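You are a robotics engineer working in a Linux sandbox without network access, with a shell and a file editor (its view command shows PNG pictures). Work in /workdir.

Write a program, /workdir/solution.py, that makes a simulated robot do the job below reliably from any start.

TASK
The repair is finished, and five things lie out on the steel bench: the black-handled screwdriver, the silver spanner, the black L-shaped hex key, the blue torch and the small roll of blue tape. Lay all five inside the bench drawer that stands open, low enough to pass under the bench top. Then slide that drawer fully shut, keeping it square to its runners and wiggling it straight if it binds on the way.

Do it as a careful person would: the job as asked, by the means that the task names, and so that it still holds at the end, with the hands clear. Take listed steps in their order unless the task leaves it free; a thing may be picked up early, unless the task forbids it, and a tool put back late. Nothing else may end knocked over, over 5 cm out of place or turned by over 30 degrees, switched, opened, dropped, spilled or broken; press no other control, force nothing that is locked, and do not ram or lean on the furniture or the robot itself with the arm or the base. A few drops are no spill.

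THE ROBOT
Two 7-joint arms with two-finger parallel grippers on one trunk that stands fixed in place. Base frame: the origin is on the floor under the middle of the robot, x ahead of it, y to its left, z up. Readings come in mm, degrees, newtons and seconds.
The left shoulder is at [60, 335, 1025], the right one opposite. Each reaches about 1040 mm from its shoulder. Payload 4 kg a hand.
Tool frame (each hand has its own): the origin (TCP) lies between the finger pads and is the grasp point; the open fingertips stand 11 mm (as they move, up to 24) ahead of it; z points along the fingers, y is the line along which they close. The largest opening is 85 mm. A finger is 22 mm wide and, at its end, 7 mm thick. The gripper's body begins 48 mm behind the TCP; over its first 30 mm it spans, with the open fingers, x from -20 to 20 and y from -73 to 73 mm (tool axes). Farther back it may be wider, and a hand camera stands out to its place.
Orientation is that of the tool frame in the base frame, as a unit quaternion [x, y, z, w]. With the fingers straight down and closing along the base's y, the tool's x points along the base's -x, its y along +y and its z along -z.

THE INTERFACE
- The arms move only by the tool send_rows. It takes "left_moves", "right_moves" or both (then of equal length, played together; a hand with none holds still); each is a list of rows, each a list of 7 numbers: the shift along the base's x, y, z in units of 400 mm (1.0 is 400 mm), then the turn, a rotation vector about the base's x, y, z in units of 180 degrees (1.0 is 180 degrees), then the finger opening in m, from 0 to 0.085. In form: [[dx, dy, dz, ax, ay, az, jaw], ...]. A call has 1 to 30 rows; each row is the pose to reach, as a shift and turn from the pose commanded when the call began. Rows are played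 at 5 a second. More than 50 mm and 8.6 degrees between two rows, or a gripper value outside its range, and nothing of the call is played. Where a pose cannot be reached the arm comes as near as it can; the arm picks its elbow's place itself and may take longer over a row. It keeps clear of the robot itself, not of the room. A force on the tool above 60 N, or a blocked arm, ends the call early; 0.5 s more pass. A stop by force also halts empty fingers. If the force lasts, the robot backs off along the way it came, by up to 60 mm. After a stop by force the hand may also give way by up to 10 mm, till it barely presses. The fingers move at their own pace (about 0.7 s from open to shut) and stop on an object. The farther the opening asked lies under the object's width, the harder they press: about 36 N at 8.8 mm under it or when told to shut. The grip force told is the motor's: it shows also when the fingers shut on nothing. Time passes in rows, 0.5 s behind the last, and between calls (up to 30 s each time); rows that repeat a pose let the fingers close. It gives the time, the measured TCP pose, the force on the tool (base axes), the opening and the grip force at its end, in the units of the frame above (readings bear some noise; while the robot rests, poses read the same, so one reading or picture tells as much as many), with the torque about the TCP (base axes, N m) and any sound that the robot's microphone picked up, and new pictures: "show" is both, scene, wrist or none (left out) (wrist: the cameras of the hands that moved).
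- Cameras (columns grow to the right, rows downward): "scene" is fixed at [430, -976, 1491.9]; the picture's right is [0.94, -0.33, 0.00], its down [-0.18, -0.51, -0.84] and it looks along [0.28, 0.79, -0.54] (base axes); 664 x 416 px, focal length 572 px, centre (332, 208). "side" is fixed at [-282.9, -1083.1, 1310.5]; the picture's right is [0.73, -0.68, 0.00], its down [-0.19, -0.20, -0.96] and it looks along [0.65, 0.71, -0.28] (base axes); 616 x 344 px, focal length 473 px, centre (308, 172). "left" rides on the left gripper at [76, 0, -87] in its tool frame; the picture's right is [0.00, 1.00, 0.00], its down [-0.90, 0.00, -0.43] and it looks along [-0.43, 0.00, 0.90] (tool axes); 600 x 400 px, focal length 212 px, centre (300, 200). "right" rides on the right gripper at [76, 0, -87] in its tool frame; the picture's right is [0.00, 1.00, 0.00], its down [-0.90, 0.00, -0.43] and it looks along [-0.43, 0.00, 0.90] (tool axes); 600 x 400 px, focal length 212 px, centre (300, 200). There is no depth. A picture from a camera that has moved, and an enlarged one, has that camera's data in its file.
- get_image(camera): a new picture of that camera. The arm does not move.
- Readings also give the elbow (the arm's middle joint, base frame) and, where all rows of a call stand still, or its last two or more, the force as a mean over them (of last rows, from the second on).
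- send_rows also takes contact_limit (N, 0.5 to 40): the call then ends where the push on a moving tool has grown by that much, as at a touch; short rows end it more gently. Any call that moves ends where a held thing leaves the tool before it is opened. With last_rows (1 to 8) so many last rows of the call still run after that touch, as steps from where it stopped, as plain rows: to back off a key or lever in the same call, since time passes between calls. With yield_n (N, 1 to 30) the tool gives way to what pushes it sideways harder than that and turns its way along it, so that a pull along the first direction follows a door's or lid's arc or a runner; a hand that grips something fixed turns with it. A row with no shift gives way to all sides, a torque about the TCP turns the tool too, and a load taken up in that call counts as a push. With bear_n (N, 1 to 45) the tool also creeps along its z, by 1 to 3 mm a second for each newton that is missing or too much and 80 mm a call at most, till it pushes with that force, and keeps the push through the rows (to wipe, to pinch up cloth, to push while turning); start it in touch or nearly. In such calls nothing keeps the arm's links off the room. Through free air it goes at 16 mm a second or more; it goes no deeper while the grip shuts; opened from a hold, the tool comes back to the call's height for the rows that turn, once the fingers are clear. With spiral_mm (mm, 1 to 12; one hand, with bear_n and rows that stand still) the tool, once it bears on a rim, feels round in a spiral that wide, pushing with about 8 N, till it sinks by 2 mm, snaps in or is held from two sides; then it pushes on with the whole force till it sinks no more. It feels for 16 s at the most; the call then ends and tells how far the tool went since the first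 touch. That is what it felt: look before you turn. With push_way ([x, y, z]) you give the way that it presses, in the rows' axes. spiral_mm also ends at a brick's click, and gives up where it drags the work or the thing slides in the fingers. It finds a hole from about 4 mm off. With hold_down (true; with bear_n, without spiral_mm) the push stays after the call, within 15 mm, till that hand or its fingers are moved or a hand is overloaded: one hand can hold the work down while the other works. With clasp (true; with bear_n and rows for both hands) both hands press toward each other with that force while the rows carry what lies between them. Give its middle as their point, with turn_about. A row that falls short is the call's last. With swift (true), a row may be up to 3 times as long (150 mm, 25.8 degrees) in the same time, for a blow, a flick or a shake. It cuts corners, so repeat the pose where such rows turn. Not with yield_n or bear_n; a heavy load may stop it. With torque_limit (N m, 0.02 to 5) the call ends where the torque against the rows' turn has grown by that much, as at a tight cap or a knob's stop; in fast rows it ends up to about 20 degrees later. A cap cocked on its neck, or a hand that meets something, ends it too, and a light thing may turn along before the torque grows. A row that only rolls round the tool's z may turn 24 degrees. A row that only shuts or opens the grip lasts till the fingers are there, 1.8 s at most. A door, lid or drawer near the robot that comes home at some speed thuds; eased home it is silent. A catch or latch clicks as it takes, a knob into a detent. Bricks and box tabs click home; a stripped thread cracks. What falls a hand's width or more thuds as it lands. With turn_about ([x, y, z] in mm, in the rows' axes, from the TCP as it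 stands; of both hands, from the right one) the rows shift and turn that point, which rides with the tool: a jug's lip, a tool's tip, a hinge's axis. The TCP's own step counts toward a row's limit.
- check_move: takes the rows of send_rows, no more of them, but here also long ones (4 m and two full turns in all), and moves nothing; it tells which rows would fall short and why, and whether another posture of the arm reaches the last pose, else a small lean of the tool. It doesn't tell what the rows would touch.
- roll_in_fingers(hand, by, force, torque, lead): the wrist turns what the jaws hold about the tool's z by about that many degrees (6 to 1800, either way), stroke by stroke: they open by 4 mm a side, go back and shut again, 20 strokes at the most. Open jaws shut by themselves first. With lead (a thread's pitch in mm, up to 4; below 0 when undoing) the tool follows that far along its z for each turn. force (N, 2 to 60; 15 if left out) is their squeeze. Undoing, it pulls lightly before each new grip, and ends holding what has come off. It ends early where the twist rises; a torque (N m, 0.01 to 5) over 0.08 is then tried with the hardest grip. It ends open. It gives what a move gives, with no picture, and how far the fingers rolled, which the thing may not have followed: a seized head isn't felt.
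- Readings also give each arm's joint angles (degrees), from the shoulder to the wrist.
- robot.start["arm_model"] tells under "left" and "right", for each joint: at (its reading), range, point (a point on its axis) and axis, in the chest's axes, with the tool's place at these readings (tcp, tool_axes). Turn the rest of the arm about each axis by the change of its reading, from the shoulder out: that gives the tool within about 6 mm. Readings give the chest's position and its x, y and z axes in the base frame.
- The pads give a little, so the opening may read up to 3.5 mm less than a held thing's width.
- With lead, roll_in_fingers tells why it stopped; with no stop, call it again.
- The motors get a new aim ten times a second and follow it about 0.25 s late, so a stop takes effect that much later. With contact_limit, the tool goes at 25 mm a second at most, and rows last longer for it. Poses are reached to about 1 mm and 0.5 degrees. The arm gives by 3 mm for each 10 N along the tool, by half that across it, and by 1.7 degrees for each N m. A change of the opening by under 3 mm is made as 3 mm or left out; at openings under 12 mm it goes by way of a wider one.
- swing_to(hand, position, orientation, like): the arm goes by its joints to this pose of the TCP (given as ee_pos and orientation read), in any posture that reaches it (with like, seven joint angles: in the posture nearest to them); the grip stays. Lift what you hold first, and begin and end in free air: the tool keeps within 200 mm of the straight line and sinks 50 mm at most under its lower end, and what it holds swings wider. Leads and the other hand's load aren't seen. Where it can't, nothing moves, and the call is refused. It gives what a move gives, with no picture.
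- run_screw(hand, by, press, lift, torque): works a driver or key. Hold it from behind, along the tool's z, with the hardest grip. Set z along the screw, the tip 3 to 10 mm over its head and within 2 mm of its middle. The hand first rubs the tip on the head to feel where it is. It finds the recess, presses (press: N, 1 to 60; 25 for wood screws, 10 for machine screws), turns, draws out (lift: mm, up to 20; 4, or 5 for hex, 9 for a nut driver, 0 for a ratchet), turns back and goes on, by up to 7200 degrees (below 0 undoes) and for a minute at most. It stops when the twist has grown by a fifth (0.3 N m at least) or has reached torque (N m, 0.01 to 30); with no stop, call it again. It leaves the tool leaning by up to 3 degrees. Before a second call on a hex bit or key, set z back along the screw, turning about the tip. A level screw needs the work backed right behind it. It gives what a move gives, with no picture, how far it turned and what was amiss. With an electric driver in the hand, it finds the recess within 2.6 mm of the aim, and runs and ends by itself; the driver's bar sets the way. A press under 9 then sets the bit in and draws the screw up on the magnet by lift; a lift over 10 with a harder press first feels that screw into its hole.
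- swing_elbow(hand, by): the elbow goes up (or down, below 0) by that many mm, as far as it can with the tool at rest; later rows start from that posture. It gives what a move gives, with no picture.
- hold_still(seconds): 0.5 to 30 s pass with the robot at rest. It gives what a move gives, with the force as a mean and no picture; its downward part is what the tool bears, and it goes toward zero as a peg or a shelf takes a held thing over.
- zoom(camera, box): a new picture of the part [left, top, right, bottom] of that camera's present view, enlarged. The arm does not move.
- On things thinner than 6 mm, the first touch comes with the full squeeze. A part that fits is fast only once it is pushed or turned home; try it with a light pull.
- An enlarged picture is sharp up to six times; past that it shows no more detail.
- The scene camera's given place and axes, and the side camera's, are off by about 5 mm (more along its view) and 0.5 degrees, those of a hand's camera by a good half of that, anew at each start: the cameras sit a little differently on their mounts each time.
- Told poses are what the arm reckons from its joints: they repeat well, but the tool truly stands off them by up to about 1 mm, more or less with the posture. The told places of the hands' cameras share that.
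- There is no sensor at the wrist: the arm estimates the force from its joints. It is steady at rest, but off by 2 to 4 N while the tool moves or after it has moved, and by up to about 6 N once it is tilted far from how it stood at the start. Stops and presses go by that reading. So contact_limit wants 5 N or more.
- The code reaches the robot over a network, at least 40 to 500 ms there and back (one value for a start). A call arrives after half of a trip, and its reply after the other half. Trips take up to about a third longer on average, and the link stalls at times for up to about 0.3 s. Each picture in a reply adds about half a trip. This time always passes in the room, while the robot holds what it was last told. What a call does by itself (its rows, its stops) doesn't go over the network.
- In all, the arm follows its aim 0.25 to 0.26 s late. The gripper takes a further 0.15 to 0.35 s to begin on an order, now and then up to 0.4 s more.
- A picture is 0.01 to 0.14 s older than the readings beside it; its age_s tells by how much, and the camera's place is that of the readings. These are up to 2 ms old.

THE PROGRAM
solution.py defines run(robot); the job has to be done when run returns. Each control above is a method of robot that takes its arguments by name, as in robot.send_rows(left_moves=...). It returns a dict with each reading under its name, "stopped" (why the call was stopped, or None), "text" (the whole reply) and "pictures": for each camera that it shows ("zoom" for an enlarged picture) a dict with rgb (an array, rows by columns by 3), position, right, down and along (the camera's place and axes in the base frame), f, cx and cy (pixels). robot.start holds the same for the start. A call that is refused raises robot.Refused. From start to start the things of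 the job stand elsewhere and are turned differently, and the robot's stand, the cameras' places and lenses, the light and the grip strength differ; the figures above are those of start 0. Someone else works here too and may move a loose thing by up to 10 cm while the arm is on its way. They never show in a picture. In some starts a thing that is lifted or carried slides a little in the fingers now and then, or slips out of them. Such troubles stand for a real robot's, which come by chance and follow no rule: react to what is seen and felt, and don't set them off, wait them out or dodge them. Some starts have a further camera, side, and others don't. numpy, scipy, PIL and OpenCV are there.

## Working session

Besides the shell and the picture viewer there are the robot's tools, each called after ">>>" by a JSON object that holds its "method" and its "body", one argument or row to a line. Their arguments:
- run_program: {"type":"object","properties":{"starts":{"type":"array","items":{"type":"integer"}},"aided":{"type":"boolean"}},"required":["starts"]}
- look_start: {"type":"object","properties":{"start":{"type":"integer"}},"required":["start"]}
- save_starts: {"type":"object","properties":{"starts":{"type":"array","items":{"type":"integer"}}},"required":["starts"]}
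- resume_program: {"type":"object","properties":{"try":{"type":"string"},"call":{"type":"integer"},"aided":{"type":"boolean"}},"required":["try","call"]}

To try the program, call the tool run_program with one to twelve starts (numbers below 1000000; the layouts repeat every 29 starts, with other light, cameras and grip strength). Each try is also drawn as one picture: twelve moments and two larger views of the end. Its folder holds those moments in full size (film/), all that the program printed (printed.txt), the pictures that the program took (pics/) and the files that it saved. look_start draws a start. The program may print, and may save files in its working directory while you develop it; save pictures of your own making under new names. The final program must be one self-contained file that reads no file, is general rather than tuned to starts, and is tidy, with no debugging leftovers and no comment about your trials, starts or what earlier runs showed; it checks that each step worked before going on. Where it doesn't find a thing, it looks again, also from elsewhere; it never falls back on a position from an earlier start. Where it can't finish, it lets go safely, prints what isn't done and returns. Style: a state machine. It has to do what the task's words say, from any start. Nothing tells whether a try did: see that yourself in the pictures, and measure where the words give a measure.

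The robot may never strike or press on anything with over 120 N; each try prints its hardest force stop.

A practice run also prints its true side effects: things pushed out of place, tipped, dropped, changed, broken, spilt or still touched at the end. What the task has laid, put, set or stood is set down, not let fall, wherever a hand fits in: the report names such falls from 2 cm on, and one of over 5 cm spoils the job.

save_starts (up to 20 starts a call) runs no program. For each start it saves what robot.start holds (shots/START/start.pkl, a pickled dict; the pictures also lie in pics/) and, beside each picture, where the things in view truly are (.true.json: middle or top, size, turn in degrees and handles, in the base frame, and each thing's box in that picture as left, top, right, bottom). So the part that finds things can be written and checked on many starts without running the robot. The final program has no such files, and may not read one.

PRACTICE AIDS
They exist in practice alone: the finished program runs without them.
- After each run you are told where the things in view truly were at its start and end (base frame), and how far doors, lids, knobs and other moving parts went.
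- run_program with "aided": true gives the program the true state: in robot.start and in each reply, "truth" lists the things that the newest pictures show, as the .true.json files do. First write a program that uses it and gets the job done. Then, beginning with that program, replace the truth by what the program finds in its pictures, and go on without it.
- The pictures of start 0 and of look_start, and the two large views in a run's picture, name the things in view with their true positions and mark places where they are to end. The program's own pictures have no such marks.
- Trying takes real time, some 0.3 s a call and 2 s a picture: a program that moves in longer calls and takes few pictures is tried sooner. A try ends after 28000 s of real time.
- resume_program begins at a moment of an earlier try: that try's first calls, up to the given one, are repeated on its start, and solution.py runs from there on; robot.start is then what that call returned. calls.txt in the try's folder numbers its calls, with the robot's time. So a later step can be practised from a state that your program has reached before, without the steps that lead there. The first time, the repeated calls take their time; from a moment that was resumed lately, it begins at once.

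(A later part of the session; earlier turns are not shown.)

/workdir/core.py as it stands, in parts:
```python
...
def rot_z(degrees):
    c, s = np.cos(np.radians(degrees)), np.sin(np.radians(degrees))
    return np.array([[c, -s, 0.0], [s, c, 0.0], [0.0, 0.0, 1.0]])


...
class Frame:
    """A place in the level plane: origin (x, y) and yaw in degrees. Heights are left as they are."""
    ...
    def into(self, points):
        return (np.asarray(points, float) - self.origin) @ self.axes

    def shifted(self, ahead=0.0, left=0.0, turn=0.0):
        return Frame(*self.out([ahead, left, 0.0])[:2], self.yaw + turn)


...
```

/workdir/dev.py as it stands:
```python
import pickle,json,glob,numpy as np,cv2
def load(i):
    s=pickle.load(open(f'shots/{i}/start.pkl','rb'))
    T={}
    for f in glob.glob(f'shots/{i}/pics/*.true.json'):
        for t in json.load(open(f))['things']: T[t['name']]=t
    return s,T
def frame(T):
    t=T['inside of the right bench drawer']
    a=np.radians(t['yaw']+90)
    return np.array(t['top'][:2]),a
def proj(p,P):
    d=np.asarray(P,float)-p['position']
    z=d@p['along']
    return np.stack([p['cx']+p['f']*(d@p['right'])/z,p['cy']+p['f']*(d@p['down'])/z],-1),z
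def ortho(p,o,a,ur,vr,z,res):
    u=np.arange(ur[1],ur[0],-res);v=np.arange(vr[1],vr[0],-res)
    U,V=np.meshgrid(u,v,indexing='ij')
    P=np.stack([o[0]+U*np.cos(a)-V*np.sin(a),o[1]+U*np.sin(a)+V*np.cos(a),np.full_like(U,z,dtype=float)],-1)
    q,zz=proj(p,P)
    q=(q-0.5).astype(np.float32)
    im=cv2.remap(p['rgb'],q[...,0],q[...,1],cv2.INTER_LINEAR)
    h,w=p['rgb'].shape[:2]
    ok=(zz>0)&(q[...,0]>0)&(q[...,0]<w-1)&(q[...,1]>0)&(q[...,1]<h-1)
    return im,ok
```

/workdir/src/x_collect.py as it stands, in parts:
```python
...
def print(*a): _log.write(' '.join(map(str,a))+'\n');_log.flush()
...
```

View /workdir/runs/009_start0/film.png

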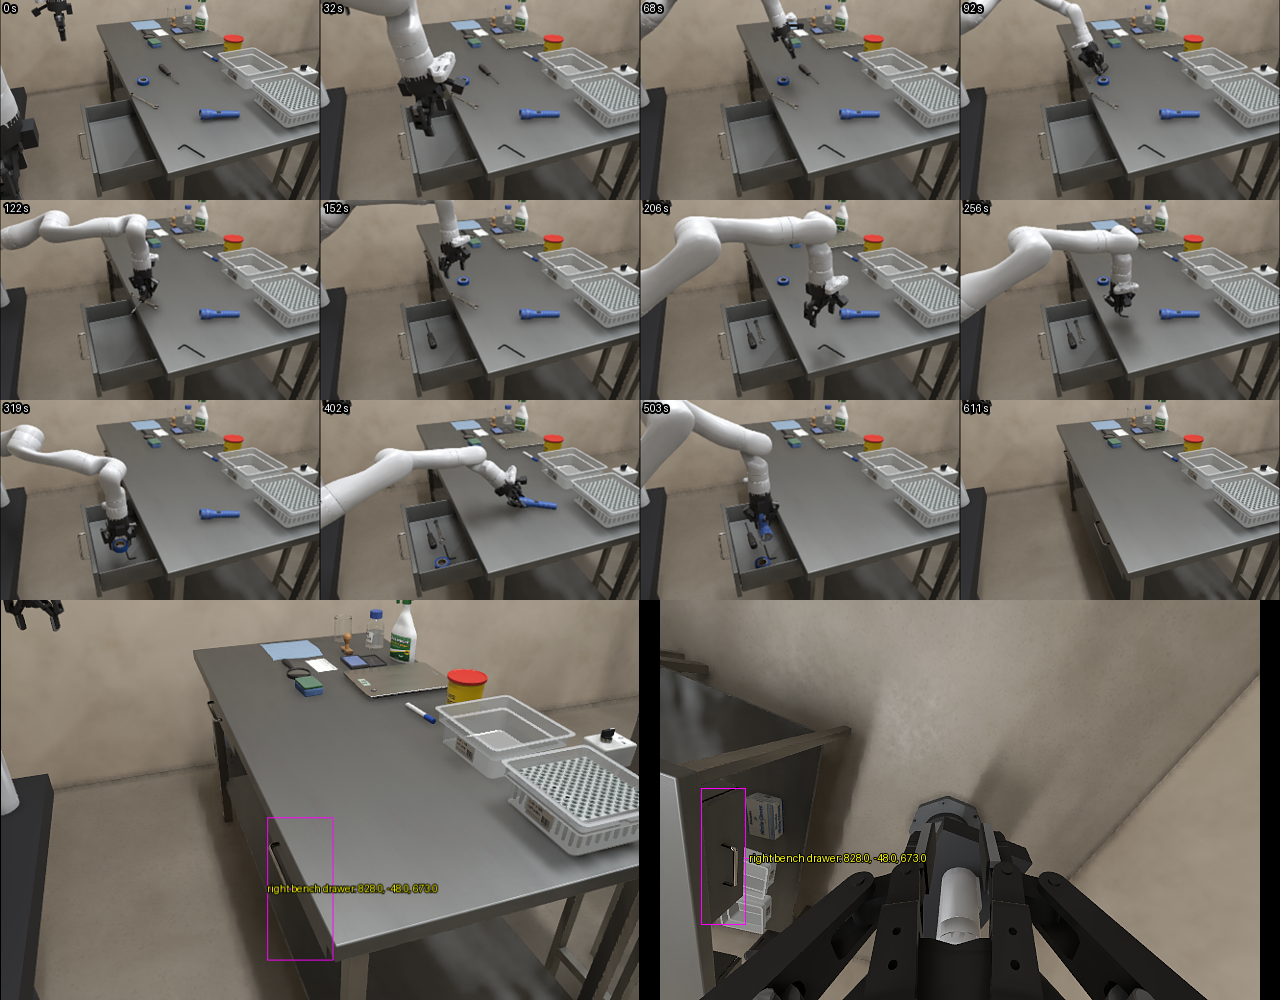

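```bash
cd /workdir && cut -c1-170 runs/009_start0/log.txt | tail -n +151 | grep -v SEEN | sed 's/send_//; s/  */ /g' | awk 'NR<14 || NR>45'
```

```text
 100 get_image
 REFIT 0.95 [-3.7 3.3] -0.4
STATE grasp hex key
 101 t237 r 3 [ 120.9 -260. 869.4] w 30.4 F [0.6, 0.2, -0.5] q3 -29.8 
 102 t239 r 8 10.0 [ 124.4 -267. 833.3] w 30.4 F [0.4, 2.2, -0.6] q3 -29.3 
 103 t241 r 5 10.0 [ 124.7 -267.7 826.2] w 30.4 F [0.2, 1.3, 0.3] q3 -29.1 
 104 t243 r 3 [ 124.6 -268.1 827. ] w 7.6 F [0.9, 0.6, 2.6] q3 -29.1 
STATE carry hex key
 105 t244 r 4 [ 124.6 -268.2 856.7] w 6.9 F [-0.5, 1.3, -0.6] q3 -29.5 
 106 t247 r 9 [ 70. -62.7 857.8] w 6.9 F [1.3, 1.0, -0.4] q3 -29.1 
 107 t252 r 18 [ 70.3 -63.1 858. ] w 6.9 F [0.1, 1.5, -1.3] q3 -20.9 
 108 t256 r 17 [ 69.9 -62.8 857.7] w 6.9 F [1.0, 1.2, -0.4] q3 -11.2 
 109 t258 r 6 [-75. -62.9 857.4] w 6.9 F [-0.3, 0.5, -1.2] q3 -13.8 
 133 t315 l 5 [-104.7 -117.5 853.7] w 60.0 F [0.3, 0.0, -0.1] q3 39.2 
STATE set_down tape
 134 t319 l 19 8.0 [-104.9 -116.5 759.9] w 60.0 F [-0.2, -0.5, -0.1] q3 37.3 
 135 t324 l 19 8.0 [-105. -117.4 667.4] w 60.0 F [-0.1, 0.1, -0.8] q3 35.4 
 136 t326 l 5 8.0 [-105.2 -116.9 660.6] w 60.0 F [-0.1, -0.6, 0.0] q3 35.2 
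 137 t327 l 3 [-105.2 -117. 660.6] w 72.0 F [0.2, -0.3, 0.4] q3 37.8 
 138 t330 l 4 [-105.1 -117. 700. ] w 72.0 F [-1.4, -0.1, -0.8] q3 37.9 
 139 t332 l 6 [-110.3 -111.7 904.7] w 72.0 F [0.7, -1.9, -1.2] q3 38.5 
STATE confirm tape
 140 t333 l 5 [-110.4 -9.6 986.7] w 85.1 F [0.0, -0.3, 0.4] q3 42.1 
 141 get_image
STATE choose tape
STATE inspect torch
 142 t339 l 12 [-286.4 365.3 1032.6] w 84.9 F [0.8, 0.0, -0.2] q3 51.9 
 143 t342 l 11 [-447.7 709.3 1074.7] w 84.9 F [-0.6, -0.2, 0.1] q3 86.9 
 144 t346 r 13 [ -84.9 -356.9 993.8] w 85.1 F [0.4, 2.0, 0.5] q3 4.6 
 145 t350 r 12 [ 218.5 -137.2 925.3] w 85.1 F [-0.7, 1.5, -0.1] q3 3.7 
 146 get_image
 GRIP right hold 2.0 turn 180.0 pitch 40 roll 6 open 54.0 firm False gap 99 pos [ 302. -133.7 828.9] place [ 90. -210. 819.] 140
STATE approach torch
 147 t352 r 2 [ 273.4 -129.8 906.3] w 85.1 F [-0.4, 0.7, -0.8] q3 14.5 
 148 t353 r 3 [ 273.2 -129.4 861.6] w 85.1 F [-0.8, 2.2, 0.5] q3 14.9 
 149 get_image
 REFIT 0.0 [-1.2 -4.5] -1.4
STATE inspect torch
 150 t355 r 2 [ 273.2 -129.6 906.3] w 85.1 F [-0.7, 1.7, -0.4] q3 14.3 
 151 t356 r 3 [ 219.5 -137.1 925. ] w 85.1 F [-0.3, 1.1, 0.0] q3 3.9 
 152 get_image
 GRIP left hold 66.0 turn 180.0 pitch 50 roll 6 open 68.0 firm False gap 99 pos [276.1 -29.7 827. ] place [ 50. 150. 819.] 99
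STATE inspect torch
 153 t360 r 12 [-112.7 -375.2 1000.1] w 85.1 F [0.5, 1.3, -0.4] q3 5.7 
 154 t364 r 12 [-443.3 -613.1 1075.2] w 85.1 F [0.6, 1.1, 0.0] q3 28.0 
 155 t368 l 15 [-96.6 337.9 987.6] w 84.9 F [-1.7, -0.1, 0.6] q3 107.4 
 156 t373 l 14 [170.6 57.4 920.7] w 84.9 F [0.3, -0.6, -0.6] q3 94.0 
 157 t374 l 4 [170.6 57.2 920.6] w 84.9 F [0.2, -0.6, -0.8] q3 94.1 
 158 t375 l 5 [170.6 57.2 920.6] w 84.9 F [0.2, -0.7, -0.7] q3 94.1 
 159 get_image
 GRIP right hold 66.0 turn 180.0 pitch 40 roll 18 open 68.0 firm False gap 99 pos [276.4 -38.6 833.4] place [ 90. -190. 819.] 126
STATE approach torch
 160 t380 l 14 [-150. 395.1 1000.6] w 84.9 F [-0.5, 1.1, 0.6] q3 68.9 
 161 t383 l 13 [-448.5 710.3 1075.6] w 84.9 F [1.6, -0.2, 0.3] q3 68.9 
 162 t388 r 14 [ -86.6 -313.6 986.3] w 85.1 F [-0.8, 1.2, -0.4] q3 3.5 
 163 t391 r 13 [245.8 -33.7 904.4] w 85.1 F [-0.7, 1.5, 0.2] q3 14.0 
 164 t393 r 3 [246. -34.1 866.7] w 85.1 F [-1.6, 1.2, 0.6] q3 14.8 
 165 get_image
 REFIT 0.92 [ 3.8 -3. ] -1.2
STATE grasp torch
 166 t395 r 3 [246.1 -34.1 866.7] w 68.3 F [-1.5, 1.2, 0.6] q3 14.8 
 167 t398 r 8 10.0 [271.3 -38.3 839.1] w 68.3 F [-0.6, 2.1, 1.0] q3 13.8 
 168 t400 r 5 10.0 [276.7 -38. 832.6] w 68.3 F [-0.4, 1.8, 1.1] q3 13.6 
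 169 t402 r 3 [276.8 -38. 832.9] w 42.1 F [0.4, 1.9, 1.0] q3 13.5 
STATE carry torch
 170 t404 r 4 [276.2 -38.3 865.7] w 42.1 F [0.8, 2.4, -0.9] q3 13.1 
 171 t408 r 11 [ 42.2 -130.6 866. ] w 42.1 F [0.9, 2.2, -1.4] q3 38.6 
STATE set_down torch
 172 t410 r 5 8.0 [ 41.9 -131.1 841.3] w 42.1 F [-1.3, 1.5, -1.5] q3 38.9 
 173 t412 r 5 8.0 [ 41.9 -130.9 833.4] w 42.1 F [-1.6, 1.7, -0.3] q3 39.5 
 174 t413 r 3 [ 41.8 -130.9 833.3] w 55.2 F [-0.9, 1.8, 0.5] q3 39.5 
 175 t415 r 4 [ 41.7 -130.8 873.1] w 55.2 F [-1.6, 2.3, -2.1] q3 39.1 
 176 t416 r 1 [ 41.4 -131.6 904.9] w 55.2 F [-0.1, 1.4, -0.3] q3 38.8 
STATE choose torch
 CPU 6.4
STATE inspect torch
 177 t425 r 7 [ 72.6 -165.5 956.6] w 85.1 F [-0.1, 0.5, -0.3] q3 7.6 
 178 get_image
 GRIP right hold 2.0 turn 180.0 pitch 0 roll 0 open 54.0 firm True gap 99 pos [ 83.3 -176.3 825.8] place [-123. -105. 658.] 90
 CPU 6.7
STATE approach torch
 179 t433 r 2 [ 83.4 -176.1 905.9] w 85.1 F [-0.8, 0.8, -0.1] q3 7.2 
 180 t434 r 3 [ 82.9 -176.5 870.5] w 85.1 F [0.3, 0.6, -0.4] q3 7.5 
 181 get_image
 REFIT 0.82 [-1.8 0.5] -0.1
STATE grasp torch
 182 t437 r 3 [ 82.9 -176.5 870.5] w 54.5 F [0.2, 0.7, -0.4] q3 7.5 
 183 t439 r 8 10.0 [ 83.5 -176. 834.2] w 54.5 F [-0.2, 1.2, 0.5] q3 7.1 
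 184 t441 r 6 10.0 [ 83.8 -176.5 825.7] w 54.5 F [-0.5, -0.1, -0.9] q3 7.3 
 185 t443 r 3 [ 83.8 -176.6 825.8] w 29.7 F [-0.2, -0.3, -0.6] q3 7.3 
STATE carry torch
 186 t444 r 4 [ 82.4 -176.7 857.7] w 29.7 F [0.0, 0.4, -2.4] q3 7.3 
 187 t446 r 3 [ 70.7 -103. 858.1] w 29.7 F [0.1, 0.9, -2.7] q3 7.6 
 188 t448 r 7 [ 69.2 -102.5 857.6] w 29.7 F [0.7, 1.7, -2.3] q3 13.0 
 189 t451 r 8 [-122.9 -103.3 857.1] w 29.7 F [0.5, 1.6, -2.6] q3 12.2 
STATE set_down torch
 190 t455 r 19 8.0 [-122.7 -103.2 762.8] w 29.7 F [0.8, 0.5, -2.6] q3 10.7 
 191 t460 r 18 8.0 [-121.6 -102.3 681.2] w 29.7 F [0.1, 0.4, -1.4] q3 8.6 stopped in row 18 (right hand): the force on the tool changed by as much as was asked; 
 192 t461 r 2 8.0 [-122.8 -102.5 681.5] w 29.7 F [-0.3, 0.7, -2.7] q3 8.9 stopped in row 2 (right hand): the force on the tool changed by as much as was asked; t
 193 t462 r 2 8.0 [-122.4 -102.3 681.5] w 29.7 F [0.2, 1.0, -0.8] q3 8.8 stopped in row 2 (right hand): the force on the tool changed by as much as was asked; th
 194 t464 r 2 8.0 [-122.7 -102.4 681.6] w 29.7 F [0.2, 0.6, -2.3] q3 9.0 stopped in row 2 (right hand): the force on the tool changed by as much as was asked; th
 195 t467 r 12 [-123. -102.9 856.3] w 29.7 F [-0.5, 0.4, -4.4] q3 14.4 
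 196 t476 r 12 [-121.2 -90.6 857. ] w 29.7 F [-0.1, 0.2, -3.4] q3 -10.1 
 197 t480 r 12 [-120.5 -77. 857.6] w 29.7 F [0.3, 1.4, -3.1] q3 -32.7 
 CPU 6.3
STATE set_down torch
 198 t484 r 19 8.0 [-120.2 -76.7 761.8] w 29.7 F [-0.8, 1.5, -2.9] q3 -29.1 
 199 t489 r 18 8.0 [-120. -77.8 687.5] w 29.7 F [-0.1, 1.1, -1.8] q3 -25.0 stopped in row 18 (right hand): the force on the tool changed by as much as was aske
 200 t490 r 3 8.0 [-119. -77.5 687.5] w 29.7 F [0.0, 0.5, -2.1] q3 -24.9 stopped in row 2 (right hand): the force on the tool changed by as much as was asked; 
 201 t491 r 3 8.0 [-119.3 -77.6 687.9] w 29.7 F [-0.4, -0.3, 0.5] q3 -24.8 stopped in row 3 (right hand): the force on the tool changed by as much as was asked;
 202 t492 r 4 8.0 [-119.6 -77.6 687.8] w 29.7 F [-0.4, 1.5, -1.2] q3 -24.7 stopped in row 3 (right hand): the force on the tool changed by as much as was asked;
 203 t496 r 12 [-120.8 -76.4 857.2] w 29.7 F [0.5, 1.1, -2.9] q3 -32.6 
 204 t503 r 3 [ -90.1 -113.4 857.3] w 29.7 F [-0.2, 1.1, -3.4] q3 -32.4 
 CPU 6.1
STATE set_down torch
 205 t508 r 19 8.0 [ -90.4 -113.1 762.1] w 29.7 F [-0.6, 0.8, -1.4] q3 -28.3 
 206 t512 r 18 8.0 [ -88.9 -113.5 686. ] w 29.7 F [0.1, 0.5, -2.0] q3 -24.0 stopped in row 17 (right hand): the force on the tool changed by as much as was asked
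 207 t513 r 3 8.0 [ -88.9 -113.4 686.1] w 29.7 F [-0.3, 0.3, -2.4] q3 -23.9 stopped in row 3 (right hand): the force on the tool changed by as much as was asked;
 208 t514 r 3 8.0 [ -88.6 -113.3 686.3] w 29.7 F [-0.2, 1.1, -2.3] q3 -24.5 stopped in row 3 (right hand): the force on the tool changed by as much as was asked;
 209 t516 r 3 8.0 [ -88.4 -113.3 685.9] w 29.7 F [-0.4, 1.1, -2.4] q3 -24.4 stopped in row 3 (right hand): the force on the tool changed by as much as was asked;
 210 t519 r 12 [ -91.2 -112.6 857.4] w 29.7 F [0.5, 2.1, -3.2] q3 -31.7 
 211 t527 r 4 [-119.8 -42.2 857.1] w 29.7 F [-0.4, 0.5, -2.5] q3 -31.1 
 CPU 6.0
STATE set_down torch
 212 t532 r 19 8.0 [-120.3 -41.1 762.8] w 29.7 F [-0.2, 1.1, -1.5] q3 -26.6 
 213 t536 r 18 8.0 [-119. -41.5 688.8] w 29.7 F [0.2, 1.4, -1.1] q3 -23.3 stopped in row 17 (right hand): the force on the tool changed by as much as was asked
 214 t537 r 4 8.0 [-119.3 -42.4 688. ] w 29.7 F [-0.3, 0.2, -0.3] q3 -23.3 stopped in row 3 (right hand): the force on the tool changed by as much as was asked;
 215 t539 r 4 8.0 [-118.6 -42.1 688.3] w 29.7 F [-1.6, -0.3, 0.4] q3 -23.4 stopped in row 3 (right hand): the force on the tool changed by as much as was asked;
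 216 t540 r 4 8.0 [-120. -42.4 688.3] w 29.7 F [-0.8, -0.4, -0.1] q3 -22.9 stopped in row 3 (right hand): the force on the tool changed by as much as was asked
 217 t542 r 3 [-119.8 -41.3 687.6] w 41.6 F [-0.1, 1.5, -0.4] q3 -22.7 
 218 t544 r 4 [-120.5 -41.7 727.5] w 41.6 F [-0.9, 0.9, -1.8] q3 -24.6 
 219 t546 r 6 [-119.8 -41.1 903.4] w 41.6 F [-0.3, 0.0, -1.9] q3 -31.0 
STATE confirm torch
 220 t548 r 4 [-110.6 -10. 986.4] w 85.1 F [-0.4, 1.0, -1.3] q3 -31.7 
 221 get_image
STATE choose torch
STATE check_drawer torch
STATE push_panel torch
 222 t552 r 4 [-2.114e+02 1.000e-01 9.057e+02] w 55.2 F [0.1, 0.6, -0.2] q3 -31.8 
 223 t554 r 5 [-2.114e+02 1.000e-01 8.009e+02] w 55.2 F [-0.3, 0.7, 0.1] q3 -28.2 
 224 t557 r 11 10.0 [-2.128e+02 -5.000e-01 7.468e+02] w 55.2 F [-1.1, 0.6, -0.1] q3 -24.4 
 225 t559 r 5 10.0 [-211.7 0. 740.2] w 55.2 F [0.1, 1.1, -0.2] q3 -24.0 
 226 t561 r 3 [-213.2 0.9 740.8] w 23.9 F [-1.8, 1.4, 0.6] q3 -24.5 
 227 t565 r 16 20.0 [-150.2 1.1 740.8] w 23.9 F [-4.4, 2.2, 0.3] q3 -25.9 
 228 t569 r 16 20.0 [-87.9 1.4 740.8] w 23.9 F [-4.9, 5.0, 1.5] q3 -26.4 
 229 t571 r 3 [-87.8 1.4 740.8] w 44.9 F [-1.4, 1.7, -0.7] q3 -26.4 
 230 t574 r 5 [-85.3 -1.5 903.4] w 44.9 F [-0.7, 0.5, -1.2] q3 -29.9 
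STATE push_panel torch
STATE push_handle torch
 231 t576 r 5 [-1.737e+02 2.000e-01 9.046e+02] w 31.5 F [-0.8, 1.6, -0.8] q3 6.9 
 232 t578 r 6 [-1.720e+02 -1.000e-01 7.494e+02] w 31.5 F [-0.3, 0.9, -0.2] q3 57.0 
 233 t582 r 11 10.0 [-1.451e+02 1.000e-01 7.069e+02] w 31.5 F [-0.7, 1.9, -0.5] q3 55.7 
 234 t584 r 6 10.0 [-1.390e+02 -3.000e-01 6.993e+02] w 31.5 F [-1.9, 0.7, 0.0] q3 55.5 
 235 t586 r 3 [-1.379e+02 -2.000e-01 7.003e+02] w 9.7 F [-0.8, 0.1, 3.0] q3 55.7 
 236 t590 r 17 20.0 [-7.43e+01 4.00e-01 6.97e+02] w 9.7 F [-5.7, 1.2, 2.0] q3 67.1 
 237 t593 r 13 20.0 [-2.560e+01 4.000e-01 6.967e+02] w 9.7 F [-5.2, 2.6, 2.0] q3 69.0 
 238 t598 r 18 12.0 [-8.000e+00 5.000e-01 6.964e+02] w 9.7 F [-1.7, 2.0, 0.7] q3 69.5 stopped in row 18 (right hand): the force on the tool changed by as much a
 239 t600 r 3 [ -8.4 -0.7 696.5] w 28.3 F [-1.2, 2.4, -0.7] q3 69.4 
 240 t602 r 6 [-66.3 -1. 736.6] w 28.3 F [-0.1, 1.5, -1.7] q3 70.1 
 241 t604 r 5 [-65.7 -1.1 904.8] w 28.3 F [-0.3, 2.9, -0.6] q3 75.5 
STATE finish torch
 242 t607 r 11 [-252.8 -306.5 989.6] w 28.3 F [-0.3, 2.3, 0.1] q3 53.0 
 243 t610 r 11 [-444.4 -613.1 1075. ] w 28.3 F [0.0, 0.9, -0.7] q3 93.3 
```

```bash
cd /workdir && grep -n "238 t598" runs/009_start0/log.txt | cut -c150-; grep -c thud runs/009_start0/log.txt; python3 - <<'E'
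from core import *
from dev import load,frame
for out,pan,dz in ((360,65,50),(470,65,20),(470,80,20)):
    o=[]
    for i in range(29):
        s,T=load(i);p,a=frame(T);B=Frame(*p,np.degrees(a)).shifted(-10)
        o.append([B.into(np.array([60,335*sd,1025])+rot_z(pan*sd)@[out,0,dz])[:2] for sd in (1,-1)])
    o=np.array(o);print(out,pan,o.min(0).round(),o.max(0).round())
s,T=load(0);print(list(T))
E
```

```text
tool changed by as much as was asked; the commanded pose now lies on the row's line, as far along as the tool got 
0
360 65 [[-1027.   416.]
 [ -977.  -763.]] [[ -42.  809.]
 [ -92. -370.]]
470 65 [[-1065.   453.]
 [-1015.  -863.]] [[  61.  909.]
 [  11. -408.]]
470 80 [[-1174.   562.]
 [-1124.  -900.]] [[   5.  946.]
 [ -46. -516.]]
['hex key', 'inside of the right bench drawer', 'cross screwdriver', 'spanner', 'insulating tape', 'torch', 'right bench drawer']
```

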